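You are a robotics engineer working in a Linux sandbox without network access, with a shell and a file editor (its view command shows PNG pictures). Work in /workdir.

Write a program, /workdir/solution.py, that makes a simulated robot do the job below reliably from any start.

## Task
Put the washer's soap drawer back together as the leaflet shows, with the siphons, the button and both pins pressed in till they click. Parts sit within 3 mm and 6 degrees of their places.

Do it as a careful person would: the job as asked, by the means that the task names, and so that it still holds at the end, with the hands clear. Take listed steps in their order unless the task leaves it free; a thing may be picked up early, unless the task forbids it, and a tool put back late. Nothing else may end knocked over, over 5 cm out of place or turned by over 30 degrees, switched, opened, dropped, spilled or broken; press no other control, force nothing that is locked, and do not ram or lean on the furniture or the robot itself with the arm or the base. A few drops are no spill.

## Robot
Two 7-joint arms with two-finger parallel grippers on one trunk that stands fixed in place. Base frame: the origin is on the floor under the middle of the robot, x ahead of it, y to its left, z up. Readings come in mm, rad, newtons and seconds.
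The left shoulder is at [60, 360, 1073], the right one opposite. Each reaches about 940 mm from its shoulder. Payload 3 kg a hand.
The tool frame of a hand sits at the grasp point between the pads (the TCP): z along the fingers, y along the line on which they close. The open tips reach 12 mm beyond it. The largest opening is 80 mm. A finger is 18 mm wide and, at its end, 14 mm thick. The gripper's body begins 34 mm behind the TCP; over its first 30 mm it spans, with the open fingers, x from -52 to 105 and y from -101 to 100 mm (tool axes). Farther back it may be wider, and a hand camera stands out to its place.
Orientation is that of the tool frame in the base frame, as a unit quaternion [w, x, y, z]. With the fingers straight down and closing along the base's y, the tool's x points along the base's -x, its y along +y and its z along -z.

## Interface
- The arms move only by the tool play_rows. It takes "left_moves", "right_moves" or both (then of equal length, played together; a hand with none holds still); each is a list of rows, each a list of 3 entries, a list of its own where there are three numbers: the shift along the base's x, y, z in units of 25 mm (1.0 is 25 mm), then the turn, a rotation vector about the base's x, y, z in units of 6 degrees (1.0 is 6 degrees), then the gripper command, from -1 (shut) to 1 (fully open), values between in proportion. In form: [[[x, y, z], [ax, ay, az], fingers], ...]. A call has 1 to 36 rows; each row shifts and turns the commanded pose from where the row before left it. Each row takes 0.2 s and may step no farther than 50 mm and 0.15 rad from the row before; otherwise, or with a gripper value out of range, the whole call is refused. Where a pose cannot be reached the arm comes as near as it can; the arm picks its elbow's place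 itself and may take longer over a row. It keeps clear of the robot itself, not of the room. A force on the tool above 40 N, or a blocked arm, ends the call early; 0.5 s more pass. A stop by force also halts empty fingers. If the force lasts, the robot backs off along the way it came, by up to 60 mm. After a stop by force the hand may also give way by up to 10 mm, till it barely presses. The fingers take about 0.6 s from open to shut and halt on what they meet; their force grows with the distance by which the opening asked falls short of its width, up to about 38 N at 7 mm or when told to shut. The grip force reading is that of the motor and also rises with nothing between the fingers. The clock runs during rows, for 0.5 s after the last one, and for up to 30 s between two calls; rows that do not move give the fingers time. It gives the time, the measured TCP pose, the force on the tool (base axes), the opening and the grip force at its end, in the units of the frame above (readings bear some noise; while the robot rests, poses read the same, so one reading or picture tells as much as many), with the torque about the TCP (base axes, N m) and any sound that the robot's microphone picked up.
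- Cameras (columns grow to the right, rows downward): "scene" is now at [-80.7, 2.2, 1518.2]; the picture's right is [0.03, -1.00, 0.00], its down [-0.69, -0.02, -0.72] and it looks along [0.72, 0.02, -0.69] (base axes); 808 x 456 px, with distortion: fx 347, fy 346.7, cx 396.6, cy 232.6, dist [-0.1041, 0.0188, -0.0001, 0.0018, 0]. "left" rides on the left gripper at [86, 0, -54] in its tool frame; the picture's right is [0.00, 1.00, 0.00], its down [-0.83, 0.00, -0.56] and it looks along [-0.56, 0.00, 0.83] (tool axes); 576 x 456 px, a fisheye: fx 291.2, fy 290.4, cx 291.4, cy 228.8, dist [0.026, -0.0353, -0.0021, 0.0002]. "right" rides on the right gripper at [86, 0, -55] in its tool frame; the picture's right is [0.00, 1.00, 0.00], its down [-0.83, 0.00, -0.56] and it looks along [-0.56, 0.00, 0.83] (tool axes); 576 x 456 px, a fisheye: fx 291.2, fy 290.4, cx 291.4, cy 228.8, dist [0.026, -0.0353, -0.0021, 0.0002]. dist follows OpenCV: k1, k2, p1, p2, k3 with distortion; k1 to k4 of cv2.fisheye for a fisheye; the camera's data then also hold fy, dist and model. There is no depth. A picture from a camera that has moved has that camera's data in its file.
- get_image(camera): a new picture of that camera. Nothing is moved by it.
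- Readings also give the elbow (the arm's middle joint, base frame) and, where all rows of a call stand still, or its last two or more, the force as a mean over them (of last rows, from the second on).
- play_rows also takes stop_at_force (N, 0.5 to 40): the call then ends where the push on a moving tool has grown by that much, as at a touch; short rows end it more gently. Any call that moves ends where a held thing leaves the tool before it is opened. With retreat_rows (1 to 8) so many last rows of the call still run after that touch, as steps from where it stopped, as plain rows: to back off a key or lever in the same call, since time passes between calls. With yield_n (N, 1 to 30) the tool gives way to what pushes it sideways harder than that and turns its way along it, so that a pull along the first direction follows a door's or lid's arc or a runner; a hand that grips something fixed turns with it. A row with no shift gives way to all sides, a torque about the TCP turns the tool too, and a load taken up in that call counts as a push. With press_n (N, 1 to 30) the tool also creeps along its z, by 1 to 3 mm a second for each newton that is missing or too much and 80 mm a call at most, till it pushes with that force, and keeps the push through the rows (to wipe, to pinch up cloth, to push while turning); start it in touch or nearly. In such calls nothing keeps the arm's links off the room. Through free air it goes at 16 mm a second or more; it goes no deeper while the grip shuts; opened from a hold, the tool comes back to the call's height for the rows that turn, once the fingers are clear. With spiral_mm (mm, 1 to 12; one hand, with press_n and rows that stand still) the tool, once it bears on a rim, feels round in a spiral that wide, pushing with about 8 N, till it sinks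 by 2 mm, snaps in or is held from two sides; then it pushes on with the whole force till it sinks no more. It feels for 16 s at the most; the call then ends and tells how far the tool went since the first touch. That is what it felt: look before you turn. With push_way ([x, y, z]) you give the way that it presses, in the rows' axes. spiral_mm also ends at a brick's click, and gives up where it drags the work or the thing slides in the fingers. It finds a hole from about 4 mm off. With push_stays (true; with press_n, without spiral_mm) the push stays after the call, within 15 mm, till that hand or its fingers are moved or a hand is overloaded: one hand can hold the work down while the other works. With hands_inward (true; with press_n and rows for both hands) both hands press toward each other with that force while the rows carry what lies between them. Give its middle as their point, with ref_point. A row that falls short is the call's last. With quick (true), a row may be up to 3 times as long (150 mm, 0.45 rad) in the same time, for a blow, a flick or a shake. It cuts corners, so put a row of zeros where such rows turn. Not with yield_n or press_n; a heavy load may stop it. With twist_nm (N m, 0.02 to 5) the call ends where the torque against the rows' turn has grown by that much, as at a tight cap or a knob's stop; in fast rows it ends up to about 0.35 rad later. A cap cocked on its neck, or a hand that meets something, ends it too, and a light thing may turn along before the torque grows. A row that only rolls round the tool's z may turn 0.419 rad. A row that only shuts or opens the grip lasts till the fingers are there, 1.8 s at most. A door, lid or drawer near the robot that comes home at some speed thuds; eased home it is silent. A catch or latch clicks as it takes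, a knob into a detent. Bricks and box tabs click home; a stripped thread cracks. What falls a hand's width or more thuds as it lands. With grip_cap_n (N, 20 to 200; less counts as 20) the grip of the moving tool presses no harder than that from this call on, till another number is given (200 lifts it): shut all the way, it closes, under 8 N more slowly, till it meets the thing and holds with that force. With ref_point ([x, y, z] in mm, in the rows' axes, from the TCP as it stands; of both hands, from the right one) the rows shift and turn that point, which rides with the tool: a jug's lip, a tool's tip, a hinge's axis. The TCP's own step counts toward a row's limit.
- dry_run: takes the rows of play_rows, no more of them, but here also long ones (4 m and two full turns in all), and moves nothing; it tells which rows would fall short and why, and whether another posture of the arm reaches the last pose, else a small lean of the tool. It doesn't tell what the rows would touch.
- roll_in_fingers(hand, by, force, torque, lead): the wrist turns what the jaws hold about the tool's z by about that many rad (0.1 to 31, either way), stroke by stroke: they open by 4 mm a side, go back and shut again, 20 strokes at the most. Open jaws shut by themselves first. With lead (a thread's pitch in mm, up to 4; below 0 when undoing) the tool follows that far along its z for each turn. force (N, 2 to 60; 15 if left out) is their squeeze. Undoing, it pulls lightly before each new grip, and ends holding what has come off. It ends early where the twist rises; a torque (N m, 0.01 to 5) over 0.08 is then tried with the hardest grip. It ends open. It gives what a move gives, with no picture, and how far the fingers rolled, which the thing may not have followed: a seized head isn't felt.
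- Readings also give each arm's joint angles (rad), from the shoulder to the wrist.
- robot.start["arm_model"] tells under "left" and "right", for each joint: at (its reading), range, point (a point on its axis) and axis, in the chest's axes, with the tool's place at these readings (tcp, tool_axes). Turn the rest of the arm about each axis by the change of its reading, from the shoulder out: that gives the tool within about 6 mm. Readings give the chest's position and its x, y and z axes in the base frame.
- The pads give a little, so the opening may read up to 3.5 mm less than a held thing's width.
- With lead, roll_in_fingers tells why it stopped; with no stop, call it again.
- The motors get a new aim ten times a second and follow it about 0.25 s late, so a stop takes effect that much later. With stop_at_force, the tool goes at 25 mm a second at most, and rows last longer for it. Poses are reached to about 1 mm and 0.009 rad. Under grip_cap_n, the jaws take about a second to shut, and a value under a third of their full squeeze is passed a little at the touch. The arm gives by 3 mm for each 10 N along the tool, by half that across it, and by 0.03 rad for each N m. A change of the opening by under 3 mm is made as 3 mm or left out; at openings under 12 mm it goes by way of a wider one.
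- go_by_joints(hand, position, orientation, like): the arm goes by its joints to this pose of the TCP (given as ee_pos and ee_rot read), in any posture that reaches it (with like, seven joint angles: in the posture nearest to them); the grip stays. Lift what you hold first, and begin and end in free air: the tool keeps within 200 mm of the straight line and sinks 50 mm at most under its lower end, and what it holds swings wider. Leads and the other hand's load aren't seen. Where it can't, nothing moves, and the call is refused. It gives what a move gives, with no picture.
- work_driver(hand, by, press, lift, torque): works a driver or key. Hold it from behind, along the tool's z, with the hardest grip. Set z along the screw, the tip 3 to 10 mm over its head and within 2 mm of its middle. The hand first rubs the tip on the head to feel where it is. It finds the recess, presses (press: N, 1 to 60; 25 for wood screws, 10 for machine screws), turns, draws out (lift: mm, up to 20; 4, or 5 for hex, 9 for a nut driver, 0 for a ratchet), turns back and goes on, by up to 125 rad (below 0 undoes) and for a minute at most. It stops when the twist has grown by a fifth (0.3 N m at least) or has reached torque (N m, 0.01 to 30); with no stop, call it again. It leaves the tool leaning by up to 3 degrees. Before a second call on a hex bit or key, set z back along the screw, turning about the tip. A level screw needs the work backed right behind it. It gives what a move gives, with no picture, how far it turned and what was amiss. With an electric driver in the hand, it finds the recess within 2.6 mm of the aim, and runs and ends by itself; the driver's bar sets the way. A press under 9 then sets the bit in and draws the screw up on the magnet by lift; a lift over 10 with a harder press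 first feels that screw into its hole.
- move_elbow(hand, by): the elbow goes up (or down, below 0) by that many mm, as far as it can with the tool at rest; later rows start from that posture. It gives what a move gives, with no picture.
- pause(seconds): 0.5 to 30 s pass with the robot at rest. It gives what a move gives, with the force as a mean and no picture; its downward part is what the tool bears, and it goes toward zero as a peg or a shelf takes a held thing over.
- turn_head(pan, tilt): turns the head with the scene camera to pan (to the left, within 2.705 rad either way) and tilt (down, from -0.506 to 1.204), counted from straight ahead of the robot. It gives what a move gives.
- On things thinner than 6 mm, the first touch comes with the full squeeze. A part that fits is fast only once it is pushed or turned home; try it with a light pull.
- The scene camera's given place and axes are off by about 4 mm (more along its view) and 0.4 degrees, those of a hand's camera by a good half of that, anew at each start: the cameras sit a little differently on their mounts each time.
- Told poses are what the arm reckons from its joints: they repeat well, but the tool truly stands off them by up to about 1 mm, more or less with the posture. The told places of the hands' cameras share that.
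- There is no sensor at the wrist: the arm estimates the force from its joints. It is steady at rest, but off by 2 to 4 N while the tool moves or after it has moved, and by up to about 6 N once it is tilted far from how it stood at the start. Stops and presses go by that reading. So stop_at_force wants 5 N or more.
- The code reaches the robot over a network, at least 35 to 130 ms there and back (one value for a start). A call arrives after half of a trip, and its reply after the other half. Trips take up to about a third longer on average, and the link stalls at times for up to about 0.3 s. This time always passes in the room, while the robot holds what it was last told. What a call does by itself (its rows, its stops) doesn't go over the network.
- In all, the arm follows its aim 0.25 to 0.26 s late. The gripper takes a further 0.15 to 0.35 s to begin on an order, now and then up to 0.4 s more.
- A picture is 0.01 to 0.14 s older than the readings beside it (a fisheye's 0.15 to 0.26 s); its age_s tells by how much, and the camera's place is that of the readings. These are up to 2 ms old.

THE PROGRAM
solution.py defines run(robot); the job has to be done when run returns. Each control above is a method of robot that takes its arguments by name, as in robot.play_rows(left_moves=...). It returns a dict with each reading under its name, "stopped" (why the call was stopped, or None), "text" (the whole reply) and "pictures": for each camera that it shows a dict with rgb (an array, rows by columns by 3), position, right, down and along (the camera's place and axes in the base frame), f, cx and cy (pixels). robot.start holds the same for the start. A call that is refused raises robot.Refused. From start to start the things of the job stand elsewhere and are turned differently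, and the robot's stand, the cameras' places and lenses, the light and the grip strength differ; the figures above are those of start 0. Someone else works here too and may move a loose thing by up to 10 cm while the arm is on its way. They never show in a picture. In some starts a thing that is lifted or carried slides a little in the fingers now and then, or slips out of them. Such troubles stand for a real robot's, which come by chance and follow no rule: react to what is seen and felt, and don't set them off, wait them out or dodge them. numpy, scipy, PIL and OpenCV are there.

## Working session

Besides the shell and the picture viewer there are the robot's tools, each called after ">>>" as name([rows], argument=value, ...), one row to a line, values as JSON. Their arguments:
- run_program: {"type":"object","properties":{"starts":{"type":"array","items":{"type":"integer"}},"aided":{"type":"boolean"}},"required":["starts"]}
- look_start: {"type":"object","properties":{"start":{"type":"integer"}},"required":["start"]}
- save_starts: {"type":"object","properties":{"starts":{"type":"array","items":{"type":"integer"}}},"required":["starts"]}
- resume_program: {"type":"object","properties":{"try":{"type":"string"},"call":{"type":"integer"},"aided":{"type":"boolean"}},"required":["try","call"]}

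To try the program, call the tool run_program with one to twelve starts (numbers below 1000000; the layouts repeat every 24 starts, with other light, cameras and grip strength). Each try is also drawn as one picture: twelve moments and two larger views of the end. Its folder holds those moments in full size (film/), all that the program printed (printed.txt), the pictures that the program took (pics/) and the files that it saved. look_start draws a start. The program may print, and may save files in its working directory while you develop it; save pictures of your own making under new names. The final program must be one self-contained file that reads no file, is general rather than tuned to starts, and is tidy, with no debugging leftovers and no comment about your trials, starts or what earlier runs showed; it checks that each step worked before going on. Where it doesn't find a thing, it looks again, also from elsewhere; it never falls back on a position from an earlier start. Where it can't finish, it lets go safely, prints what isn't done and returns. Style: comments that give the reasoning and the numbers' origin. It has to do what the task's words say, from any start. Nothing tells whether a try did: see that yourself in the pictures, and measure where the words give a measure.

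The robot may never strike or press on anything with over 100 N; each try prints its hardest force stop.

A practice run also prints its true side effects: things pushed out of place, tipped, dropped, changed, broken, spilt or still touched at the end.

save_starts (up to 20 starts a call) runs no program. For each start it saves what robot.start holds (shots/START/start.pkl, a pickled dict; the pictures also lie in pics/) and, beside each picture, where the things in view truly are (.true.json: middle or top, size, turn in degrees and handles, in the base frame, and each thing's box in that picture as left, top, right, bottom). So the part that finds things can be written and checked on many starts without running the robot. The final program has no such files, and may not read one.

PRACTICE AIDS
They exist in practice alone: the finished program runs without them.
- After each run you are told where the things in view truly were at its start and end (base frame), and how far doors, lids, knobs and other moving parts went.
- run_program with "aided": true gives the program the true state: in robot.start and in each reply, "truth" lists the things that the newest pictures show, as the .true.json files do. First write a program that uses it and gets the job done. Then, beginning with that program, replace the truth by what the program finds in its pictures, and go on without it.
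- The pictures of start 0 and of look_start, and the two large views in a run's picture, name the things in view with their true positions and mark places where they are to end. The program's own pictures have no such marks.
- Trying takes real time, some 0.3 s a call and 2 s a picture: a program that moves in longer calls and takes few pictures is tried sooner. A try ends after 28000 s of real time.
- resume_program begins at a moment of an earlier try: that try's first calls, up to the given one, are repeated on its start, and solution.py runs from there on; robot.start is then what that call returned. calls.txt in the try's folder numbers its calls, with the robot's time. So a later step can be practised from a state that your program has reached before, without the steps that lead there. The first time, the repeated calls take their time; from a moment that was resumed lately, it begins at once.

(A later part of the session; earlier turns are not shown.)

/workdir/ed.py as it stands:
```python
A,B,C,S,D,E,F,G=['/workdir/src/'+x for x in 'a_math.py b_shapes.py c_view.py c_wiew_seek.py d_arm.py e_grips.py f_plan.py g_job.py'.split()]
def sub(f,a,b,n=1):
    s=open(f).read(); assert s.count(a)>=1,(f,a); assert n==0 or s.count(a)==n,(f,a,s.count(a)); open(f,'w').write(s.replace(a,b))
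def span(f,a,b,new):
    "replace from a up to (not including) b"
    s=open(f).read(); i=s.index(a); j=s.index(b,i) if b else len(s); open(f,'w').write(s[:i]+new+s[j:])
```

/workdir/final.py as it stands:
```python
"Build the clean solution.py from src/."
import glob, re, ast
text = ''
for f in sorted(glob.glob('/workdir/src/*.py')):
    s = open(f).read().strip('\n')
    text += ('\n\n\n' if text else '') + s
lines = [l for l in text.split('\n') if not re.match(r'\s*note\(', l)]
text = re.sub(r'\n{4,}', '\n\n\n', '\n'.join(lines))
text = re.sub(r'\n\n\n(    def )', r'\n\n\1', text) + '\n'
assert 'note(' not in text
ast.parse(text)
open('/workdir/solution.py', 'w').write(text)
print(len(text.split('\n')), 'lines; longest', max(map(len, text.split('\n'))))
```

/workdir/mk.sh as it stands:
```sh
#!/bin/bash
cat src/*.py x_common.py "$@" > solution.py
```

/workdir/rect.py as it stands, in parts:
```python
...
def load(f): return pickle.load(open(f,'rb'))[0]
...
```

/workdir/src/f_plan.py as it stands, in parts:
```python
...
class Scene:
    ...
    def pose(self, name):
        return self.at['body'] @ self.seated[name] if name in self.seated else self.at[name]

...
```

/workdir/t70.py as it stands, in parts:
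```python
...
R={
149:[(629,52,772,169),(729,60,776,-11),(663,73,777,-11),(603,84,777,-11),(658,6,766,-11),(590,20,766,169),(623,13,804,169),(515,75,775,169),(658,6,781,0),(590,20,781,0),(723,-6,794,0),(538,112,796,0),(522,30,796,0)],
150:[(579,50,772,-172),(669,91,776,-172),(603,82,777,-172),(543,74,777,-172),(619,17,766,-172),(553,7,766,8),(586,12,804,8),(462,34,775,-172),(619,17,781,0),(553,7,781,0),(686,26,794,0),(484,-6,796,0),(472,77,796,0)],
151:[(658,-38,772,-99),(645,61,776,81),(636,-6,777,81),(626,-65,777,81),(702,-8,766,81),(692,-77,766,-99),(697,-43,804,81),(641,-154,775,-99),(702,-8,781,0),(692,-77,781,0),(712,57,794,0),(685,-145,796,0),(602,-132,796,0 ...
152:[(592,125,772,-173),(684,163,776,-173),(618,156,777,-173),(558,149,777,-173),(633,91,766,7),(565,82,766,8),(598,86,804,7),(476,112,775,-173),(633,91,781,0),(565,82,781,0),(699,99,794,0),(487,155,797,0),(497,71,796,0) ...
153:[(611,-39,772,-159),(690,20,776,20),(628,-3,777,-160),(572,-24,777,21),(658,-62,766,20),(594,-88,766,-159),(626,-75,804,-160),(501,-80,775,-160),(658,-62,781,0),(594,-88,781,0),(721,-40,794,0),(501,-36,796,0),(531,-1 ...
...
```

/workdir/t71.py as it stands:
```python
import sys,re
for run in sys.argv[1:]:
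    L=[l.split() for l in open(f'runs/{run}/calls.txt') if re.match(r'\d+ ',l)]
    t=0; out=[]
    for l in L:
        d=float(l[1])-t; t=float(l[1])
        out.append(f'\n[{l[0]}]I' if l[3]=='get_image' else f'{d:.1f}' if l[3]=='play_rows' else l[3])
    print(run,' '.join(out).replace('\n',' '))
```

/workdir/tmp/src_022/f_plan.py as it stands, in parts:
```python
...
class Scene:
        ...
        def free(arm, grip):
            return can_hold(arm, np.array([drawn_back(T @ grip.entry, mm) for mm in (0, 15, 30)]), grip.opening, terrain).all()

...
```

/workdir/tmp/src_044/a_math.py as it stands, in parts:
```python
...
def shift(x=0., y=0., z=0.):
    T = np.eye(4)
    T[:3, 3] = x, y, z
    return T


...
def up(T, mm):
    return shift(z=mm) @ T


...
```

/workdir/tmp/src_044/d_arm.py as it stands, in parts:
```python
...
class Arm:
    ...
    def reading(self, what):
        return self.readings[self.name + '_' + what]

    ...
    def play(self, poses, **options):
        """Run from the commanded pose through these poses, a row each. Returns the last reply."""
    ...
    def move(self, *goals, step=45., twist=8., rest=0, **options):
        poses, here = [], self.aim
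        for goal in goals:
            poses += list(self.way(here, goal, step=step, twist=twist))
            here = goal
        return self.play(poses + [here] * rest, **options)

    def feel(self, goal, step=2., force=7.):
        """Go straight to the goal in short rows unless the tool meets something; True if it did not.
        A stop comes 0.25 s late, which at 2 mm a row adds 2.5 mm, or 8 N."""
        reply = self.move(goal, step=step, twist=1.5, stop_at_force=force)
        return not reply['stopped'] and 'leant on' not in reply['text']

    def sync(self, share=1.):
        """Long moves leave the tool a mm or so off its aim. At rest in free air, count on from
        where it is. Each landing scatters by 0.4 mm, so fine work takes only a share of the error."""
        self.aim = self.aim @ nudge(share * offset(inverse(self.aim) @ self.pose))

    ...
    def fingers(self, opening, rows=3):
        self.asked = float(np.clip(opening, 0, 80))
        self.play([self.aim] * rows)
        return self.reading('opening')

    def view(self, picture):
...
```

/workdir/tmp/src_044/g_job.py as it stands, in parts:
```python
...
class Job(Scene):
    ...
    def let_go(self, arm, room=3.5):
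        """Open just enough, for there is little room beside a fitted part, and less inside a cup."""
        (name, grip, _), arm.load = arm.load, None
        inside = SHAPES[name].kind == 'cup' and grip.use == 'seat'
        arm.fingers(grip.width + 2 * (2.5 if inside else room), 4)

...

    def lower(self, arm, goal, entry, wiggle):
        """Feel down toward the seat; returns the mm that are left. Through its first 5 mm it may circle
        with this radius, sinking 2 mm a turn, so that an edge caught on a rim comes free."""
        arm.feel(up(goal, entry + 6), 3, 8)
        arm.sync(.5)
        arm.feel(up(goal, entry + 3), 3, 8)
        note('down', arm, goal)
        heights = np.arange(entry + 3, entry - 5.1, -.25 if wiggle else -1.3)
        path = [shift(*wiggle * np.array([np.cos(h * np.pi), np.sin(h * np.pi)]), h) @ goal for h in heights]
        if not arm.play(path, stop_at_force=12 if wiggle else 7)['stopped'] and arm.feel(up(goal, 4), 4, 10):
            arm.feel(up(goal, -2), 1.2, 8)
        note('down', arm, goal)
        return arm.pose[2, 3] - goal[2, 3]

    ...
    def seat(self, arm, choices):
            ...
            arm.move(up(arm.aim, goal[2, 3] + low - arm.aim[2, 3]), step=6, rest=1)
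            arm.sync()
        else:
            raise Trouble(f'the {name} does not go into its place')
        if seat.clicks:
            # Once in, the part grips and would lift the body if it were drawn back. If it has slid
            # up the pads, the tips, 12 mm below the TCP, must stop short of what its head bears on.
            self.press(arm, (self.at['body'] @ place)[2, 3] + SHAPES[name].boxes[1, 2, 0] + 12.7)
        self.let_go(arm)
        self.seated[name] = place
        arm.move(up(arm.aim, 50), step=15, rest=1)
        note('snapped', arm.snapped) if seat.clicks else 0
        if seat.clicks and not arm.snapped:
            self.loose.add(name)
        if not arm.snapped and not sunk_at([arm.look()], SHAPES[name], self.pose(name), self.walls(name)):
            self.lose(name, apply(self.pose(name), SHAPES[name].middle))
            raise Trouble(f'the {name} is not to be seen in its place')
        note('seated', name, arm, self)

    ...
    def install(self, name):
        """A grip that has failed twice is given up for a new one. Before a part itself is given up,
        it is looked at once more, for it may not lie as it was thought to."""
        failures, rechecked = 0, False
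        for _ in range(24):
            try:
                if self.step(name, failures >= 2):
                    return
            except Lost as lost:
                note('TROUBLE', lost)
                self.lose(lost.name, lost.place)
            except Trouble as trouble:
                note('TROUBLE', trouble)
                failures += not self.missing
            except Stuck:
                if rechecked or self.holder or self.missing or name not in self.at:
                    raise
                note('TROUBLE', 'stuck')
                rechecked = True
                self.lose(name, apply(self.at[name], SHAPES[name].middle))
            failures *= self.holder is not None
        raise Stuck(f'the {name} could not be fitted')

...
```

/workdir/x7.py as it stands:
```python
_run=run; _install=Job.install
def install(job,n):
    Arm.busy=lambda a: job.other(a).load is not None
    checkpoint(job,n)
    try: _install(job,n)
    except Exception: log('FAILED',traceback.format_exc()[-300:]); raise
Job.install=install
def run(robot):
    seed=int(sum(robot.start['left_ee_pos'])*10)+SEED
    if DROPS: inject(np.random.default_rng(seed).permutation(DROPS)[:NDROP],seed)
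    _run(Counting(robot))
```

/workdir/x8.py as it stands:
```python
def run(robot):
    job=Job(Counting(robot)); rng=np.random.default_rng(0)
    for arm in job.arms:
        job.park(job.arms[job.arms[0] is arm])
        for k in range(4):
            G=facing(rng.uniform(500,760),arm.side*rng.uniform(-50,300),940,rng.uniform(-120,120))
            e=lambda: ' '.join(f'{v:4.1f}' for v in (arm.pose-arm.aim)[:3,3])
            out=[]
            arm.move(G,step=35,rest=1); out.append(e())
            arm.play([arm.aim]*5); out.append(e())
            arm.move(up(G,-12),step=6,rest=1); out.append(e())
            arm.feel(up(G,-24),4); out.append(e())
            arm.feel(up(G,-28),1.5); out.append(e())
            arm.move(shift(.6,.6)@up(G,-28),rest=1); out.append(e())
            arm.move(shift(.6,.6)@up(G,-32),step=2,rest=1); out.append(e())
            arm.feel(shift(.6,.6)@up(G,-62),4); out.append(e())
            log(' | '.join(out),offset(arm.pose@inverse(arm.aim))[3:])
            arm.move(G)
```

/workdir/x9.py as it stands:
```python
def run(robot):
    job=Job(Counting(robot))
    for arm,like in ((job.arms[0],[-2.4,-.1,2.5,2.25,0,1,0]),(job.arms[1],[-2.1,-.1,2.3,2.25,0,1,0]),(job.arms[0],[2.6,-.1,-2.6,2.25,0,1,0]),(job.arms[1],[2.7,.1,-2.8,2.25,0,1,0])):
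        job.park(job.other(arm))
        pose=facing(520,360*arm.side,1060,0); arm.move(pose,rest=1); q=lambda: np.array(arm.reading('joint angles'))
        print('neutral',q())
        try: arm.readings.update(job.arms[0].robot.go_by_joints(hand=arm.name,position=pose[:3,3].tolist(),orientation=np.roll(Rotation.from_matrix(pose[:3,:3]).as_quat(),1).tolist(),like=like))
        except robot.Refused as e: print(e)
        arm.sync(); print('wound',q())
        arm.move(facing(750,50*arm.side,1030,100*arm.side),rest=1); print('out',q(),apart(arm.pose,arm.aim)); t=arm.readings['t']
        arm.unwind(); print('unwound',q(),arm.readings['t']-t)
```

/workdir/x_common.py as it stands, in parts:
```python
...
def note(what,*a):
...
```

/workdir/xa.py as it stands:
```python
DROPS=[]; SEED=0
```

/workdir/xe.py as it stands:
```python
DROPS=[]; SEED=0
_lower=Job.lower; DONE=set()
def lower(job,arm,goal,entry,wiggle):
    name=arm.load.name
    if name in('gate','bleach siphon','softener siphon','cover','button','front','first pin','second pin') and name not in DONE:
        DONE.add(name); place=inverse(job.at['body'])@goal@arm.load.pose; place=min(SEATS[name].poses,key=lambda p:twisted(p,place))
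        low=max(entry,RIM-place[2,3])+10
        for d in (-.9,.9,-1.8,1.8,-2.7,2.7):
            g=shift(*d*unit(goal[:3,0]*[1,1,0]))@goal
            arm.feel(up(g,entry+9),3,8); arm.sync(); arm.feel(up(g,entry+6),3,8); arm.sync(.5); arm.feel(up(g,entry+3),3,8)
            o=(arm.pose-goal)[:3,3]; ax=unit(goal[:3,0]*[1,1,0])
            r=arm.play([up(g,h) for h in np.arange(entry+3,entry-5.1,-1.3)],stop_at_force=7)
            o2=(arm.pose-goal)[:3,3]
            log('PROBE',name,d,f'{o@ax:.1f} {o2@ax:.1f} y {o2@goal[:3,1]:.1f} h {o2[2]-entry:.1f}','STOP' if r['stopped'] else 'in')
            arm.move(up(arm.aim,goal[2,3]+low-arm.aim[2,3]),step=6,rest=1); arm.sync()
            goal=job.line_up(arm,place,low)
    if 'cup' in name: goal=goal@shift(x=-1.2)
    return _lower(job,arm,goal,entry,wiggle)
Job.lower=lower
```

>>> resume_program(try="044_start152", call=289)

```text
start 152: the program ran to its end; ended at 513 s after 4 calls; force stops 1, the hardest at 40 N; side effects: none; picture: runs/045_start152/film.png
truly, at the start (base frame, mm): soap drawer body middle [594.0, 128.0, 772.0], turned -174.0 degrees; strainer middle [724.0, 355.0, 778.0], turned -87.0 degrees; gel gate middle [726.0, 305.0, 779.0], turned -87.0 degrees; prewash divider middle [722.0, 405.0, 778.0], turned -87.0 degrees; softener cup middle [584.0, 319.0, 762.0], turned -64.0 degrees; bleach cup middle [491.0, 420.0, 762.0], turned -94.0 degrees; cup cover middle [812.0, 78.0, 749.0], turned -110.0 degrees; drawer front middle [852.0, -334.0, 775.0], turned 169.0 degrees; softener siphon middle [522.0, -12.0, 751.0], turned -85.0 degrees; bleach siphon middle [697.0, -71.0, 751.0], turned 162.0 degrees; release button middle [498.0, -304.0, 751.0], turned -100.0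 degrees; locking pin middle [639.0, -408.0, 748.0], turned -88.0 degrees; locking pin middle [618.0, -161.0, 748.0], turned 109.0 degrees; pin holder middle [680.0, -350.0, 752.0], turned -90.0 degrees; draining block middle [724.0, 355.0, 751.0], turned -87.0 degrees
truly, at the end (base frame, mm): soap drawer body middle [593.0, 126.0, 772.0], turned -174.0 degrees; strainer middle [685.0, 164.0, 776.0], turned -174.0 degrees; gel gate middle [619.0, 157.0, 777.0], turned -174.0 degrees; prewash divider middle [559.0, 150.0, 777.0], turned -174.0 degrees; softener cup middle [634.0, 92.0, 766.0], turned 6.0 degrees; bleach cup middle [565.0, 84.0, 766.0], turned 6.0 degrees; cup cover middle [599.0, 88.0, 804.0], turned 6.0 degrees; drawer front middle [477.0, 113.0, 775.0], turned -174.0 degrees; softener siphon middle [634.0, 92.0, 781.0], turned -172.0 degrees; bleach siphon middle [565.0, 84.0, 781.0], turned -175.0 degrees; release button middle [700.0, 99.0, 794.0], turned 97.0 degrees; locking pin middle [639.0, -408.0, 748.0], turned -88.0 degrees; locking pin middle [618.0, -161.0, 748.0], turned 109.0 degrees; draining block middle [724.0, 355.0, 751.0], turned -87.0 degrees
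t: 508.5
left_ee_pos: [399.0, 521.1, 1060.3]
left_ee_rot: [0.001, 0.001, 1.0, 0.0]
left_wrist_force: [-0.3, 0.2, -0.3]
left_ft_torque: [-0.01, -0.09, 0.01]
left_opening: 28.6
left_finger_force: 0.0
left_joint angles: [-0.85, -0.565, 0.382, 2.615, 0.23, 1.068, -0.637]
left_elbow: [14.0, 261.0, 1381.0]
right_ee_pos: [469.7, 114.7, 811.1]
right_ee_rot: [-0.007, 0.745, -0.667, 0.006]
right_wrist_force: [0.4, 2.0, 1.6]
right_ft_torque: [-0.22, -0.08, -0.23]
right_opening: 7.6
right_finger_force: 35.2
right_joint angles: [0.827, 0.613, 0.033, 1.92, -0.054, 0.599, -0.782]
right_elbow: [226.1, -174.9, 1284.0]
right joints allow a turn about the tool's z of: [3.491, -3.316]
chest position: [-0.2, 0.0, 1072.9]
chest axes: [[1.0, 0.0, 0.0], [0.0, 1.0, 0.0], [0.0, 0.0, 1.0]]
head pan, tilt: [-0.014, 0.824]
----- 0
t: 509.5
right_ee_pos: [470.0, 115.0, 811.2]
right_ee_rot: [-0.009, 0.745, -0.667, 0.008]
right_wrist_force: [3.1, 0.7, 2.6]
right_mean force: [-0.62, 0.37, 4.48]
right_ft_torque: [-0.1, 0.16, -0.09]
right_opening: 14.6
right_finger_force: 0.1
right_joint angles: [0.831, 0.611, 0.03, 1.922, -0.059, 0.593, -0.777]
right_elbow: [225.9, -174.8, 1285.1]
right joints allow a turn about the tool's z of: [3.491, -3.316]
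stops so far: 1, the hardest at 40 N
stopped in row 1 (right hand): the force on the tool passed its limit at 40 N (the readings are from after the stop); the commanded pose is now the measured one
----- 1
t: 511.3
right_ee_pos: [469.7, 114.8, 811.1]
right_ee_rot: [-0.009, 0.745, -0.667, 0.008]
right_wrist_force: [1.9, 0.7, 0.0]
right_mean force: [1.84, 0.74, 0.22]
right_ft_torque: [0.01, 0.23, -0.1]
right_opening: 15.1
right_finger_force: 0.0
right_joint angles: [0.831, 0.611, 0.03, 1.923, -0.059, 0.593, -0.777]
right_elbow: [225.9, -174.8, 1285.1]
right joints allow a turn about the tool's z of: [3.491, -3.316]
stops so far: 1, the hardest at 40 N
----- 2
t: 512.6
right_ee_pos: [469.6, 114.9, 811.1]
right_ee_rot: [-0.009, 0.745, -0.667, 0.008]
right_wrist_force: [1.8, 0.7, 0.0]
right_mean force: [1.84, 0.77, 0.03]
right_ft_torque: [0.0, 0.21, -0.12]
right_opening: 15.1
right_finger_force: 0.1
right_joint angles: [0.831, 0.611, 0.03, 1.923, -0.059, 0.593, -0.777]
right_elbow: [225.9, -174.8, 1285.1]
right joints allow a turn about the tool's z of: [3.491, -3.316]
stops so far: 1, the hardest at 40 N
```

```bash
cd /workdir; cat > solution.py <<'E'
def run(robot):
    s=robot.start
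    hand='left' if s['left_opening']<s['right_opening'] else 'right'
    def show(r): print(r['t'],r[hand+'_ee_pos'],r[hand+'_wrist_force'],r[hand+'_opening'],r['stopped'])
    show(robot.play_rows(**{hand+'_moves':[[[0,0,2./25],[0,0,0],-1]]}))
    show(robot.play_rows(**{hand+'_moves':[[[0,0,0],[0,0,0],15/40-1]]*4}))
E
```

```text
(no output)
```

>>> resume_program(try="044_start152", call=289)

```text
start 152: the program ran to its end; ended at 511 s after 2 calls; force stops 0; side effects: none; picture: runs/046_start152/film.png
truly, at the start (base frame, mm): soap drawer body middle [594.0, 128.0, 772.0], turned -174.0 degrees; strainer middle [724.0, 355.0, 778.0], turned -87.0 degrees; gel gate middle [726.0, 305.0, 779.0], turned -87.0 degrees; prewash divider middle [722.0, 405.0, 778.0], turned -87.0 degrees; softener cup middle [584.0, 319.0, 762.0], turned -64.0 degrees; bleach cup middle [491.0, 420.0, 762.0], turned -94.0 degrees; cup cover middle [812.0, 78.0, 749.0], turned -110.0 degrees; drawer front middle [852.0, -334.0, 775.0], turned 169.0 degrees; softener siphon middle [522.0, -12.0, 751.0], turned -85.0 degrees; bleach siphon middle [697.0, -71.0, 751.0], turned 162.0 degrees; release button middle [498.0, -304.0, 751.0], turned -100.0 degrees; locking pin middle [639.0, -408.0, 748.0], turned -88.0 degrees; locking pin middle [618.0, -161.0, 748.0], turned 109.0 degrees; pin holder middle [680.0, -350.0, 752.0], turned -90.0 degrees; draining block middle [724.0, 355.0, 751.0], turned -87.0 degrees
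truly, at the end (base frame, mm): soap drawer body middle [593.0, 126.0, 772.0], turned -174.0 degrees; strainer middle [684.0, 164.0, 776.0], turned -174.0 degrees; gel gate middle [618.0, 157.0, 777.0], turned -174.0 degrees; prewash divider middle [559.0, 150.0, 777.0], turned -174.0 degrees; softener cup middle [633.0, 92.0, 766.0], turned 6.0 degrees; bleach cup middle [564.0, 84.0, 766.0], turned 6.0 degrees; cup cover middle [598.0, 88.0, 804.0], turned 7.0 degrees; drawer front middle [477.0, 112.0, 775.0], turned -173.0 degrees; softener siphon middle [633.0, 92.0, 781.0], turned -172.0 degrees; bleach siphon middle [564.0, 84.0, 781.0], turned -175.0 degrees; release button middle [699.0, 99.0, 794.0], turned 97.0 degrees; locking pin middle [618.0, -161.0, 748.0], turned 109.0 degrees; draining block middle [724.0, 355.0, 751.0], turned -87.0 degrees
509.3 [469.7, 114.4, 811.6] [0.8, 1.1, -0.2] 7.6 None
511.1 [470.1, 114.3, 811.8] [1.0, 0.3, 0.8] 14.6 None
```

```bash
cd /workdir; python final.py; python t71.py 044_start149
```

```text
2029 lines; longest 120
044_start149 2.9 3.0 1.9  [4]I 2.4  [6]I 5.6  [8]I 2.2  [10]I 5.6 2.0  [13]I 2.3  [15]I 5.6  [17]I 2.2  [19]I 5.6 16.3  [22]I 1.7 1.2 2.2 1.2 1.8 1.2 5.0 2.2 1.8 1.6  [33]I 3.2  [35]I 1.6 1.2 2.2 1.2 2.0 1.2 6.4 2.2 1.6 1.6  [46]I 5.6  [48]I 1.6 1.3 2.2 1.1 2.0 1.2 3.1  [56]I 1.8  [58]I 1.2 1.0 2.0 2.8 1.6 1.6 1.6  [66]I 2.9  [68]I 1.8 1.1 2.2 1.2 2.2 1.2 3.3  [76]I 1.7  [78]I 1.2 0.8 2.0 2.8 1.6 2.2 1.6  [86]I 2.9  [88]I 1.6 1.2 2.2 1.2 2.0 1.1 3.1  [96]I 1.8  [98]I 1.4 0.8 2.0 2.8 1.6 1.8 1.6  [106]I 4.8  [108]I 1.6 1.2 2.2 1.2 2.0 1.2 7.4  [116]I 1.9  [118]I 1.3 1.0 2.0 2.8 1.6 1.8 1.6  [126]I 3.1  [128]I 1.7 1.2 2.2 1.2 2.0 1.2 4.3  [136]I 1.9  [138]I 1.5 1.0 2.0 2.8 1.6 1.8 1.6  [146]I 4.7 5.4  [149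]I 1.5 1.2 2.2 1.2 1.1 1.2 3.9  [157]I 5.4 1.4 3.2 2.0 1.8 1.2  [164]I 1.2 3.6 4.9  [168]I 1.7  [170]I 2.2 1.0 2.0 1.8 1.6 1.2 1.2 1.2 1.2 1.2 1.8 1.6 5.2 3.6  [185]I 7.1  [187]I 3.6  [189]I 3.6  [191]I 3.6  [193]I 7.9  [195]I 1.5 1.2 2.2 1.2 2.0 1.2 4.2 2.2 1.8 1.6  [206]I 4.1  [208]I 1.6 1.2 2.2 1.2 2.0 1.2 5.6  [216]I 5.3 1.4 3.2 2.0 1.8 1.2  [223]I 1.2 3.6 4.7  [227]I 2.0  [229]I 2.2 1.0 1.9 1.9 2.0 1.2 1.2 1.2 1.2 1.0 1.6 1.6 3.9  [243]I 1.7 1.2 2.2 1.3 2.0 1.2 3.4  [251]I 1.8  [253]I 1.4 1.0 2.0 0.8 1.6 1.6 1.6  [261]I 5.6 2.6 go_by_joints 3.8  [266]I 1.4 1.2 2.4 1.2 2.0 1.2 4.2 2.2 1.8 1.6  [277]I 4.1  [279]I 2.0 1.2 2.2 1.2 2.2 1.2 3.8  [287]I 5.7 1.3 3.3 1.9 1.8 1.2  [294]I 1.3 3.6 3.2  [298]I 2.0  [300]I 1.3 0.8 2.0 1.0 2.0 1.2 1.2 1.2 1.2 1.2 1.2 1.2 1.6 1.6 3.9  [316]I 1.7 1.2 2.2 1.2 2.0 1.2 4.8  [324]I 2.2  [326]I 2.1 0.8 2.2 1.4  [331]I 2.0 1.0 7.2 1.1 1.6  [337]I 1.7  [339]I 1.8 0.7 7.3 1.1 1.6  [345]I 1.6  [347]I 2.1 0.8 7.2 1.2 1.6 1.4  [354]I 2.0  [356]I 2.1 0.8 1.9 1.4  [361]I 1.9 1.0 7.2 1.2 1.6  [367]I 1.8  [369]I 1.9 0.8 7.2 1.2 1.6  [375]I 1.6  [377]I 1.8 1.0 7.2 1.2 1.6 2.9 3.6 1.6 1.4 4.4  [388]I 3.6  [390]I 3.6  [392]I 3.7  [394]I 12.4  [396]I 1.7 1.2 2.2 1.2 2.0 1.2 2.9  [404]I 2.3  [406]I 1.7 1.1 1.9 1.4  [411]I 1.9 0.9 7.2 1.2 1.6  [417]I 1.4  [419]I 1.6 1.0 7.2 2.8 1.7 1.8 1.6  [427]I 4.1 5.9  [430]I 1.9 1.2 2.2 1.2 2.0 1.2 3.1  [438]I 5.6 1.5 3.2 2.0 1.7 1.4  [445]I 1.3 3.6 2.6  [449]I 1.8  [451]I 1.4 1.1 2.1 1.2 1.5 1.2 1.2 1.2 1.2 1.2 1.2 1.0 1.8 1.6 2.8  [467]I 2.0 1.2 2.2 1.2 2.0 1.2 3.5  [475]I 2.3 go_by_joints 2.6 1.4 3.1 2.1 1.8 1.2  [484]I 1.2 5.1 6.8  [488]I 1.8  [490]I 1.4 1.0 2.0 1.2 1.5 1.2 1.3 1.2 1.2 1.1 1.2 1.2 1.2 1.8 1.6 5.4 7.1  [508]I 3.6  [510]I 3.6  [512]I 3.6  [514]I 5.9
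```

```bash
cd /workdir; ls runs/044_start149/pics | grep png | tr '\n' ' '; echo; cat t60.py; python t60.py 2>&1 | tail -30
```

```text
000_left.png 000_right.png 000_scene.png 005_left.png 007_left.png 010_left.png 012_left.png 016_right.png 018_right.png 021_right.png 023_right.png 028_left.png 042_left.png 044_left.png 059_left.png 062_left.png 072_left.png 074_left.png 083_left.png 086_left.png 095_left.png 097_left.png 107_left.png 109_left.png 118_left.png 121_left.png 130_left.png 132_left.png 142_left.png 144_left.png 153_left.png 155_left.png 164_left.png 166_left.png 175_left.png 179_right.png 187_right.png 195_right.png 200_left.png 202_left.png 218_right.png 221_right.png 223_right.png 225_right.png 227_right.png 230_right.png 241_right.png 244_right.png 252_right.png 260_right.png 264_left.png 266_left.png 281_left.png 290_left.png 292_left.png 300_left.png 306_right.png 318_right.png 320_right.png 328_right.png 336_right.png 340_left.png 342_left.png 359_left.png 367_left.png 370_left.png 375_left.png 381_left.png 383_left.png 390_left.png 392_left.png 399_left.png 401_left.png 406_left.png 413_left.png 415_left.png 421_left.png 423_left.png 435_left.png 437_left.png 439_left.png 441_left.png 443_left.png 452_left.png 454_left.png 459_left.png 465_left.png 467_left.png 476_left.png 479_right.png 487_right.png 495_right.png 499_left.png 501_left.png 517_left.png 526_left.png 535_left.png 539_right.png 541_right.png 560_left.png 562_left.png 564_left.png 566_left.png 
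import glob,re,collections
st=collections.defaultdict(list)
for f in sorted(glob.glob('runs/043*/log.txt')):
    if int(f[5:8])<27: continue
    L=open(f).read().split('\n'); downs=0; start=0
    for i,l in enumerate(L):
        if '] grasp' in l: downs=0; start=i
        if '] down' in l: downs+=1
        m=re.search(r'SEATED (.*?) true',l)
        if m:
            st[m[1]].append(downs//2)
            if downs>2: print(f[5:-8],m[1],downs//2,start,i)
for k,v in st.items(): print(k,collections.Counter(v))
043_start137 front 2 154 166
043_start138 front 2 155 167
043_start139 front 2 181 193
043_start139 first pin 2 201 224
043_start141 front 2 152 167
043_start142 front 2 173 185
043_start144 front 2 147 163
043_start144 first pin 2 171 196
043_start145 front 2 171 183
043_start146 bleach cup 2 54 69
043_start146 softener cup 2 73 89
043_start148 front 2 156 171
divider Counter({1: 12})
gate Counter({1: 11})
strainer Counter({1: 12})
bleach cup Counter({1: 11, 2: 1})
softener cup Counter({1: 11, 2: 1})
bleach siphon Counter({1: 12})
softener siphon Counter({1: 12})
cover Counter({1: 12})
button Counter({1: 12})
front Counter({2: 8, 1: 4})
first pin Counter({1: 10, 2: 2})
second pin Counter({1: 12})
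```

```bash
cd /workdir; python - <<'E'
import cv2,numpy as np
ims=[cv2.imread(f'runs/044_start149/pics/{n}_left.png') for n in (381,421,465,467)]
ims=[cv2.resize(i[150:456,90:490],None,fx=1.6,fy=1.6,interpolation=cv2.INTER_CUBIC) for i in ims]
cv2.imwrite('tmp/a.png',np.vstack([np.hstack(ims[:2]),np.hstack(ims[2:])]))
E
for s in 137 138 139 140 141 142 143 144 145 146 147 148; do echo == $s; sed -n '/checkpoint front/,/SEATED front/p' runs/043_start$s/log.txt | grep -E "down|load front" | sed 's/  */ /g' | cut -c1-110 | tail -6 | grep -v "^$" | awk '!/down/ || NR>0'; done | grep -E "==|down" | awk '/==/{print;n=0;next}{n++; if(n%2==0)print}'
```

```text
== 137
[305] down [-0.6 -0.4 50. 0.3 -0.2 0.1] F [2.2 0.3 1.5] 7.4
[312] down [-0.1 -0.1 0.7 -0. 0.3 0. ] F [2.5 1.6 1.8] 7.4
== 138
[313] down [-0.3 0.5 49.5 0.2 -0.3 0.4] F [-0.5 -0.1 0. ] 7.5
[320] down [ 0.2 0.1 -0.1 -0.2 0.1 0.1] F [ 0.2 1. -0.1] 7.5
== 139
[404] down [-0.9 0.1 49.7 0.2 -0.1 -0.3] F [-0.2 0.4 0.6] 7.5
[411] down [-0.4 -0. 0.6 -0.2 0.2 0. ] F [-1.1 1. 0.4] 7.5
== 140
[395] down [-0.2 0.3 0.3 -0.1 0.2 -0. ] F [2. 0.5 3.8] 7.6
== 141
[314] down [ 0.1 -0.6 49.3 0. -0.4 -0.1] F [-0.3 0.8 1.4] 7.4
[323] down [-0.3 -0.4 0.3 -0.1 0.3 -0.1] F [-1. 0.9 1.5] 7.4
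== 142
[347] down [-0.8 -0.5 50.2 -0.1 -0.4 0.1] F [ 1.1 0.3 -3.8] 7.4
[354] down [-0.4 -0.2 0.2 0. 0.1 -0. ] F [ 0.5 0.9 -2. ] 7.4
== 143
[370] down [ 0.1 -0.5 2. 0.3 0.5 0.2] F [ 0.2 -1.4 5.3] 7.5
== 144
[303] down [18.9 0. 52.7 0. -0. 0. ] F [-0.2 -0.8 0.3] 7.5
[312] down [ 0.3 0.5 2. 0. -0.3 0.1] F [-1.9 0.8 4.7] 7.5
== 145
[358] down [-0.5 -0.2 49.4 -0.3 0. 0. ] F [0.9 1.2 2.9] 7.7
[365] down [-0.1 -0.1 0.2 0.3 -0.1 -0.2] F [ 1.5 -0.1 1. ] 7.7
== 146
[380] down [-0.4 0.3 -0.3 -0.1 0.1 0.1] F [-1.6 -0.3 4.3] 7.1
== 147
[315] down [-0.7 -0.2 0.5 0.2 0.2 -0.2] F [1.7 1.1 1. ] 7.6
== 148
[312] down [ 9.1 -0.4 56.2 0.1 -0.1 -0. ] F [ 0.7 -0.5 -0.2] 7.5
[321] down [ 0.2 0.1 2.3 0.1 0.2 -0.2] F [-0.2 -3. 3.3] 7.5
```

View /workdir/tmp/a.png

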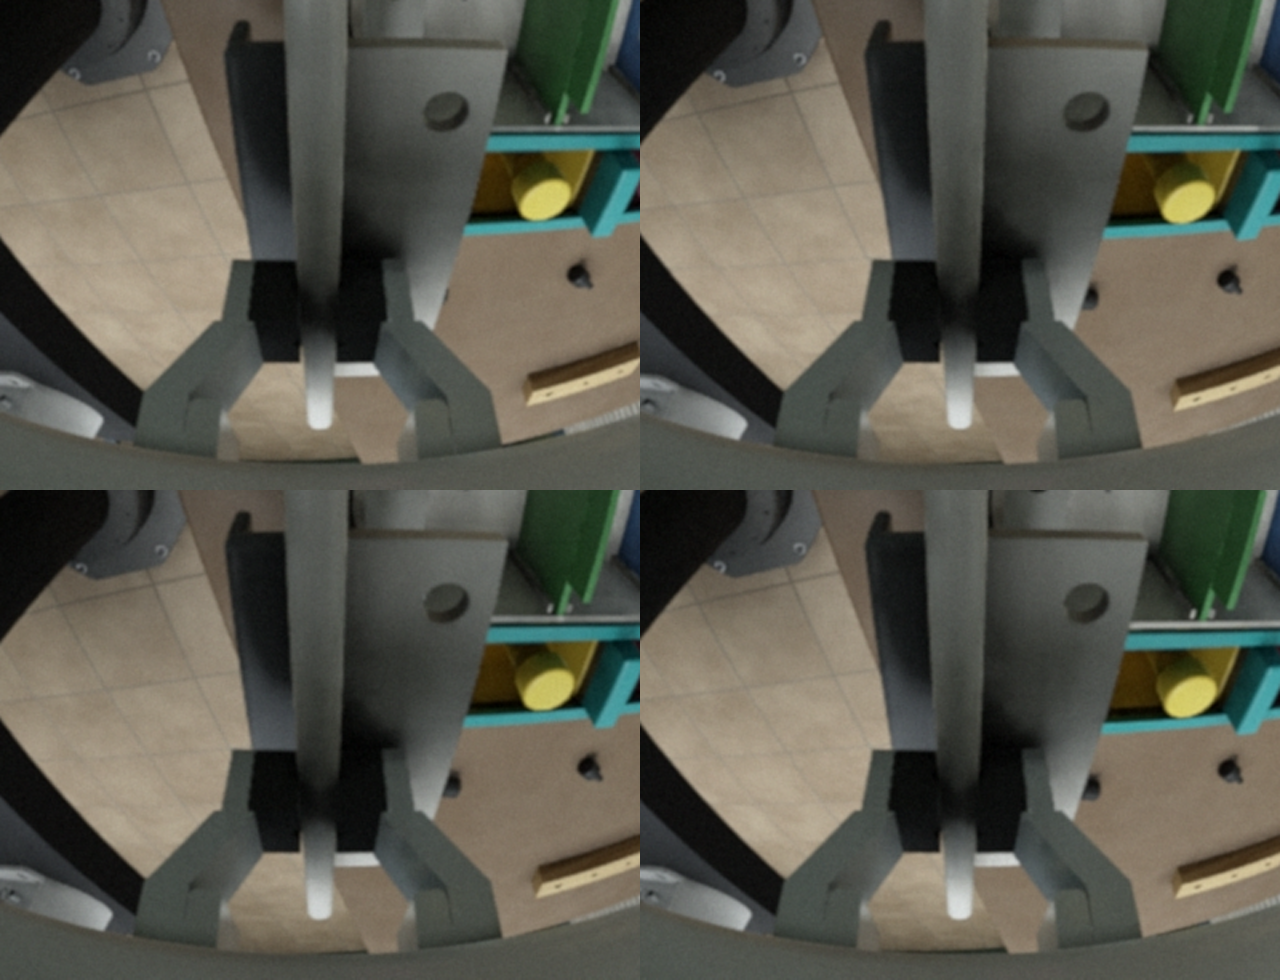

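```bash
cd /workdir; cat > t72.py <<'E'
import glob,re,numpy as np
np.set_printoptions(precision=1,suppress=True,linewidth=200)
vec=lambda l:np.array(re.findall(r'\[([^\]]*)\]',l)[1].split(),float)
rows=[]
for f in sorted(glob.glob('runs/0[34][236]_*/log.txt')):
    if f[5:8] not in('033','036','043','032'): continue
    L=open(f).read().split('\n')
    try: a=next(i for i,l in enumerate(L) if 'checkpoint front' in l); b=next(i for i,l in enumerate(L) if 'SEATED front' in l)
    except StopIteration: continue
    pre=[vec(l) for l in L[a:b] if 'locate body' in l]; n=sum('] down' in l for l in L[a:b])//2
    post=[vec(l) for l in L[b:] if 'locate body' in l]
    if pre and post:
        rows.append((n,*pre[0][[0,1,5]],*post[0][[0,1,5]])); 
r=np.array(rows); ok=(np.abs(r[:,1:])<6).all(1); r=r[ok]
print(len(r),'attempts',np.bincount(r[:,0].astype(int)))
for k in (1,2): print(k,'first look with front: mean',r[r[:,0]==k,1:4].mean(0),'sd',r[r[:,0]==k,1:4].std(0),' look after: mean',r[r[:,0]==k,4:].mean(0),'sd',r[r[:,0]==k,4:].std(0))
print(r[r[:,0]>2])
E
python t72.py; python - <<'E'
exec(open('/workdir/t70.py').read().split('for s,r')[0])
P=[]
for s,r in R.items():
    r=np.array(r,float); a=np.radians(r[0,3]); M=np.array([[np.cos(a),-np.sin(a)],[np.sin(a),np.cos(a)]])
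    p=(r[1:,:2]-r[0,:2])@M+[3.5,0]
    if p[-2,1]<0: p[-2:]=p[-2:][::-1].copy()
    P.append(p-want)
print(np.round(np.mean(P,0),1).tolist())
E
grep -n "front" x8.py x9.py xe.py | head; ls x*.py
```

```text
47 attempts [ 0 20 27]
1 first look with front: mean [-0.1 -0.4 -0.2] sd [1.  0.9 0.3]  look after: mean [-0.1  0.8 -0.1] sd [0.9 0.6 0.3]
2 first look with front: mean [ 0.6 -0.3 -0.2] sd [1.  0.7 0.2]  look after: mean [ 0.6 -0.3 -0.2] sd [1.  0.7 0.3]
[]
[[-0.3, 0.0], [-0.3, -0.0], [0.0, -0.0], [-0.7, -0.3], [0.1, 0.2], [-0.0, 0.1], [-0.0, -0.2], [-0.7, -0.3], [0.1, 0.2], [-0.8, -0.0], [-0.2, 0.1], [-0.2, 0.1]]
xe.py:5:    if name in('gate','bleach siphon','softener siphon','cover','button','front','first pin','second pin') and name not in DONE:
x5.py
x6.py
x7.py
x8.py
x9.py
x_common.py
xa.py
xd.py
xe.py
```

```bash
cd /workdir; cat > solution.py <<'E'
import numpy as np
from scipy.spatial.transform import Rotation
def run(robot):
    s=robot.start; p0=np.array(s['left_ee_pos']); R=Rotation.from_quat(np.roll(s['left_ee_rot'],-1)).as_matrix()
    print(p0,R.round(2).tolist()); now=p0.copy()
    def go(goal,n,**o):
        nonlocal now
        r=robot.play_rows(left_moves=[[((goal-now)/25/n).tolist(),[0,0,0],-1]]*n+([] if o else [[[0,0,0],[0,0,0],-1]]),**o); now=np.array(r['left_ee_pos']); return now
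    for dx in (0,-2,2):
        row=[]
        for dy in (0,-1,1,-2,2,-3,3):
            h=p0+R@[dx,dy,0]; h[2]=p0[2]-10
            go(h,2); go(h,1); e=go(h-[0,0,10],8,stop_at_force=6); d=R.T@(e-p0)
            row.append(f'({d[0]:.1f},{d[1]:.1f}):{p0[2]-e[2]:.1f}'); go(np.r_[e[:2],p0[2]-10],3)
        print(' '.join(row))
E
```

```text
(no output)
```

>>> resume_program(try="044_start149", call=344)

```text
start 149: the program ran to its end; ended at 747 s after 84 calls; force stops 1, the hardest at 40 N; side effects: sd front is still touched; picture: runs/047_start149/film.png
truly, at the start (base frame, mm): soap drawer body middle [774.0, -3.0, 772.0], turned 4.0 degrees; strainer middle [761.0, 206.0, 778.0], turned -51.0 degrees; gel gate middle [793.0, 167.0, 779.0], turned -51.0 degrees; prewash divider middle [730.0, 245.0, 778.0], turned -51.0 degrees; softener cup middle [579.0, 252.0, 762.0], turned -82.0 degrees; bleach cup middle [688.0, 419.0, 762.0], turned 8.0 degrees; cup cover middle [557.0, 83.0, 749.0], turned 89.0 degrees; drawer front middle [564.0, -254.0, 775.0], turned -57.0 degrees; softener siphon middle [603.0, -467.0, 751.0], turned 44.0 degrees; bleach siphon middle [618.0, -353.0, 751.0], turned -2.0 degrees; release button middle [836.0, -194.0, 751.0], turned 134.0 degrees; locking pin middle [552.0, -119.0, 748.0], turned -108.0 degrees; locking pin middle [678.0, -149.0, 748.0], turned -153.0 degrees; draining block middle [761.0, 206.0, 751.0], turned -51.0 degrees; pin holder middle [730.0, -350.0, 752.0], turned -90.0 degrees
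truly, at the end (base frame, mm): soap drawer body middle [636.0, 49.0, 772.0], turned 169.0 degrees; strainer middle [735.0, 57.0, 776.0], turned -11.0 degrees; gel gate middle [669.0, 70.0, 777.0], turned -11.0 degrees; prewash divider middle [610.0, 81.0, 777.0], turned -11.0 degrees; softener cup middle [664.0, 3.0, 766.0], turned -11.0 degrees; bleach cup middle [596.0, 17.0, 766.0], turned 169.0 degrees; cup cover middle [630.0, 10.0, 804.0], turned 169.0 degrees; drawer front middle [523.0, 72.0, 831.0], turned 169.0 degrees; softener siphon middle [664.0, 3.0, 781.0], turned -55.0 degrees; bleach siphon middle [596.0, 17.0, 781.0], turned 169.0 degrees; release button middle [729.0, -9.0, 794.0], turned -102.0 degrees; locking pin middle [552.0, -119.0, 748.0], turned -108.0 degrees; locking pin middle [678.0, -149.0, 748.0], turned -153.0 degrees; draining block middle [761.0, 206.0, 751.0], turned -51.0 degrees
[514.3  69.6 877.9] [[0.19, 0.98, 0.0], [0.98, -0.19, -0.0], [-0.0, 0.0, -1.0]]
(-0.1,-0.3):16.0 (0.1,-1.1):16.1 (0.3,0.8):19.4 (-0.2,-2.7):16.1 (-0.2,2.3):11.0 (0.1,-2.4):16.2 (-0.4,3.6):11.1
(-1.5,-0.4):16.0 (-1.9,-1.2):16.0 (-1.3,1.0):19.6 (-2.1,-2.4):16.0 (-2.6,1.7):11.2 (-2.2,-2.4):16.1 (-2.0,3.6):10.9
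(2.7,-0.3):20.0 (2.1,-0.5):16.0 (1.3,1.2):10.9 (1.8,-1.9):16.2 (1.8,2.8):11.1 (1.8,-3.1):16.1 (2.4,2.7):11.1
```

```bash
cd /workdir; cat > solution.py <<'E'
import numpy as np
from scipy.spatial.transform import Rotation
def run(robot):
    s=robot.start; p0=np.array(s['left_ee_pos']); R=Rotation.from_quat(np.roll(s['left_ee_rot'],-1)).as_matrix()
    aim=p0.copy()
    def go(pts,**o):
        nonlocal aim
        path=np.array([aim]+[p0+R@[0,y,z] for y,z in pts])
        r=robot.play_rows(left_moves=[[(d/25).tolist(),[0,0,0],-1] for d in np.diff(path,axis=0)],**o); now=np.array(r['left_ee_pos'])
        aim=now if r['stopped'] else path[-1]
        d=R.T@(now-p0); return f'({d[1]:.1f},{d[2]:.1f}) F{np.round(R.T@r["left_wrist_force"],0)[1:]}'+'S'*bool(r['stopped'])
    y=-2; go([(y,5),(y,9),(y,12.5),(y,12.5)],stop_at_force=8)
    for b in (0,.4,.8,1.2,1.6,0,.4,.8,1.2,1.6):
        y0=y; y=max(y+2,2.5)
        a=go([(v,12.5) for v in np.linspace(y0,y,5)[1:]],stop_at_force=12)
        e=go([(y-b,z) for z in np.arange(13.8,21,1.3)],stop_at_force=7)
        print('back',b,'aim',y,a,e); go([(y-b,16),(y-b,12.5),(y-b,12.5)])
E
```

```text
(no output)
```

>>> resume_program(try="044_start149", call=344)

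```text
start 149: the program ran to its end; ended at 675 s after 31 calls; force stops 0; side effects: sd front is still touched; picture: runs/048_start149/film.png
truly, at the start (base frame, mm): soap drawer body middle [774.0, -3.0, 772.0], turned 4.0 degrees; strainer middle [761.0, 206.0, 778.0], turned -51.0 degrees; gel gate middle [793.0, 167.0, 779.0], turned -51.0 degrees; prewash divider middle [730.0, 245.0, 778.0], turned -51.0 degrees; softener cup middle [579.0, 252.0, 762.0], turned -82.0 degrees; bleach cup middle [688.0, 419.0, 762.0], turned 8.0 degrees; cup cover middle [557.0, 83.0, 749.0], turned 89.0 degrees; drawer front middle [564.0, -254.0, 775.0], turned -57.0 degrees; softener siphon middle [603.0, -467.0, 751.0], turned 44.0 degrees; bleach siphon middle [618.0, -353.0, 751.0], turned -2.0 degrees; release button middle [836.0, -194.0, 751.0], turned 134.0 degrees; locking pin middle [552.0, -119.0, 748.0], turned -108.0 degrees; locking pin middle [678.0, -149.0, 748.0], turned -153.0 degrees; draining block middle [761.0, 206.0, 751.0], turned -51.0 degrees; pin holder middle [730.0, -350.0, 752.0], turned -90.0 degrees
truly, at the end (base frame, mm): soap drawer body middle [655.0, 45.0, 772.0], turned 169.0 degrees; strainer middle [754.0, 53.0, 776.0], turned -11.0 degrees; gel gate middle [688.0, 66.0, 777.0], turned -11.0 degrees; prewash divider middle [629.0, 78.0, 777.0], turned -11.0 degrees; softener cup middle [682.0, -1.0, 766.0], turned -11.0 degrees; bleach cup middle [615.0, 14.0, 766.0], turned 169.0 degrees; cup cover middle [649.0, 7.0, 804.0], turned 168.0 degrees; drawer front middle [539.0, 66.0, 829.0], turned 169.0 degrees; softener siphon middle [682.0, -1.0, 781.0], turned -55.0 degrees; bleach siphon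 middle [615.0, 14.0, 781.0], turned 169.0 degrees; release button middle [748.0, -13.0, 794.0], turned -102.0 degrees; locking pin middle [552.0, -119.0, 748.0], turned -108.0 degrees; locking pin middle [678.0, -149.0, 748.0], turned -153.0 degrees; draining block middle [761.0, 206.0, 751.0], turned -51.0 degrees
back 0 aim 2.5 (2.1,12.3) F[-3.  4.] (2.1,19.8) F[0. 1.]
back 0.4 aim 4.5 (4.2,12.4) F[-3.  3.] (4.0,19.6) F[-3.  1.]
back 0.8 aim 6.5 (6.7,12.2) F[-2.  1.] (5.8,19.9) F[-1.  1.]
back 1.2 aim 8.5 (7.9,12.4) F[-3.  2.] (7.3,19.6) F[-1.  3.]
back 1.6 aim 10.5 (10.3,12.5) F[-4.  1.] (9.0,20.1) F[0. 2.]
back 0 aim 12.5 (12.6,12.6) F[-3.  2.] (12.9,19.8) F[-4. -0.]
back 0.4 aim 14.5 (14.3,12.6) F[-2.  3.] (14.4,19.8) F[-4.  2.]
back 0.8 aim 16.5 (16.8,12.7) F[-2.  2.] (16.0,19.6) F[-2.  5.]
back 1.2 aim 18.5 (18.8,12.6) F[-4.  3.] (18.0,19.8) F[-1.  1.]
back 1.6 aim 20.5 (20.7,11.8) F[-4.  3.] (19.4,19.6) F[-2.  2.]
```

```bash
cd /workdir; python - <<'E'
from ed import *
sub(G,'''        with this radius, sinking 2 mm a turn, so that an edge caught on a rim comes free."""
        arm.feel(up(goal, entry + 6), 3, 8)
        arm.sync(.5)
        arm.feel(up(goal, entry + 3), 3, 8)
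''','''        with this radius, sinking 2 mm a turn, so that an edge caught on a rim comes free."""
        if arm.load.name == 'front' and not wiggle:
            goal = self.feel_end_face(arm, goal, entry)
        else:
            arm.feel(up(goal, entry + 6), 3, 8)
            arm.sync(.5)
            arm.feel(up(goal, entry + 3), 3, 8)
''')
sub(G,'''    def lower(self, arm, goal, entry, wiggle):
''','''    def feel_end_face(self, arm, goal, entry):
        """The front's slot takes the tongue only within 1 mm of the body's end face, which stands
        5 mm higher. So it comes down 2 mm short and goes 2.8 mm too far: the loose body gives way
        at 4 N. Returns the goal from there, 0.8 mm back, in the middle of the play."""
        inward = lambda mm: shift(*-mm * self.at['body'][:3, 0])
        arm.feel(inward(-2) @ up(goal, entry + 6), 3, 8)
        arm.sync(.5)
        if not (arm.feel(inward(-2) @ up(goal, entry + 2.5), 3, 8)
                and arm.feel(inward(2.8) @ up(goal, entry + 2.5), 1.2, 12)):
            return goal
        self.at['body'] = inward(2) @ self.at['body']
        return inward(2) @ goal

    def lower(self, arm, goal, entry, wiggle):
''')
sub(G,'''        self.let_go(arm)
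        self.seated[name] = place
''','''        arm.move(up(arm.aim, max(0, arm.pose[2, 3] - arm.aim[2, 3] + .5)))   # tips that bear down would jolt it
        self.let_go(arm)
        self.seated[name] = place
''')
sub(G,'''                note('TROUBLE', lost)
''','''                note('TROUBLE', lost)
                print(f'Setback: {lost}.')
''')
sub(G,'''                note('TROUBLE', trouble)
''','''                note('TROUBLE', trouble)
                print(f'Setback: {trouble}.')
''')
sub(D,'''        self.play([self.aim] * rows)
        return self.reading('opening')
''','''        if self.play([self.aim] * rows)['stopped']:   # a stop by force halts the fingers, too
            self.play([self.aim] * rows)
        return self.reading('opening')
''')
E
diff -r tmp/src_044 src | head -80; ./mk.sh xa.py x7.py; python -c "import ast;ast.parse(open('solution.py').read())"
```

```text
diff -r tmp/src_044/d_arm.py src/d_arm.py
180c180,181
<         self.play([self.aim] * rows)
---
>         if self.play([self.aim] * rows)['stopped']:   # a stop by force halts the fingers, too
>             self.play([self.aim] * rows)
diff -r tmp/src_044/g_job.py src/g_job.py
354a355,367
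>     def feel_end_face(self, arm, goal, entry):
>         """The front's slot takes the tongue only within 1 mm of the body's end face, which stands
>         5 mm higher. So it comes down 2 mm short and goes 2.8 mm too far: the loose body gives way
>         at 4 N. Returns the goal from there, 0.8 mm back, in the middle of the play."""
>         inward = lambda mm: shift(*-mm * self.at['body'][:3, 0])
>         arm.feel(inward(-2) @ up(goal, entry + 6), 3, 8)
>         arm.sync(.5)
>         if not (arm.feel(inward(-2) @ up(goal, entry + 2.5), 3, 8)
>                 and arm.feel(inward(2.8) @ up(goal, entry + 2.5), 1.2, 12)):
>             return goal
>         self.at['body'] = inward(2) @ self.at['body']
>         return inward(2) @ goal
> 
358,360c371,376
<         arm.feel(up(goal, entry + 6), 3, 8)
<         arm.sync(.5)
<         arm.feel(up(goal, entry + 3), 3, 8)
---
>         if arm.load.name == 'front' and not wiggle:
>             goal = self.feel_end_face(arm, goal, entry)
>         else:
>             arm.feel(up(goal, entry + 6), 3, 8)
>             arm.sync(.5)
>             arm.feel(up(goal, entry + 3), 3, 8)
432a449
>         arm.move(up(arm.aim, max(0, arm.pose[2, 3] - arm.aim[2, 3] + .5)))   # tips that bear down would jolt it
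488a506
>                 print(f'Setback: {lost}.')
491a510
>                 print(f'Setback: {trouble}.')
```

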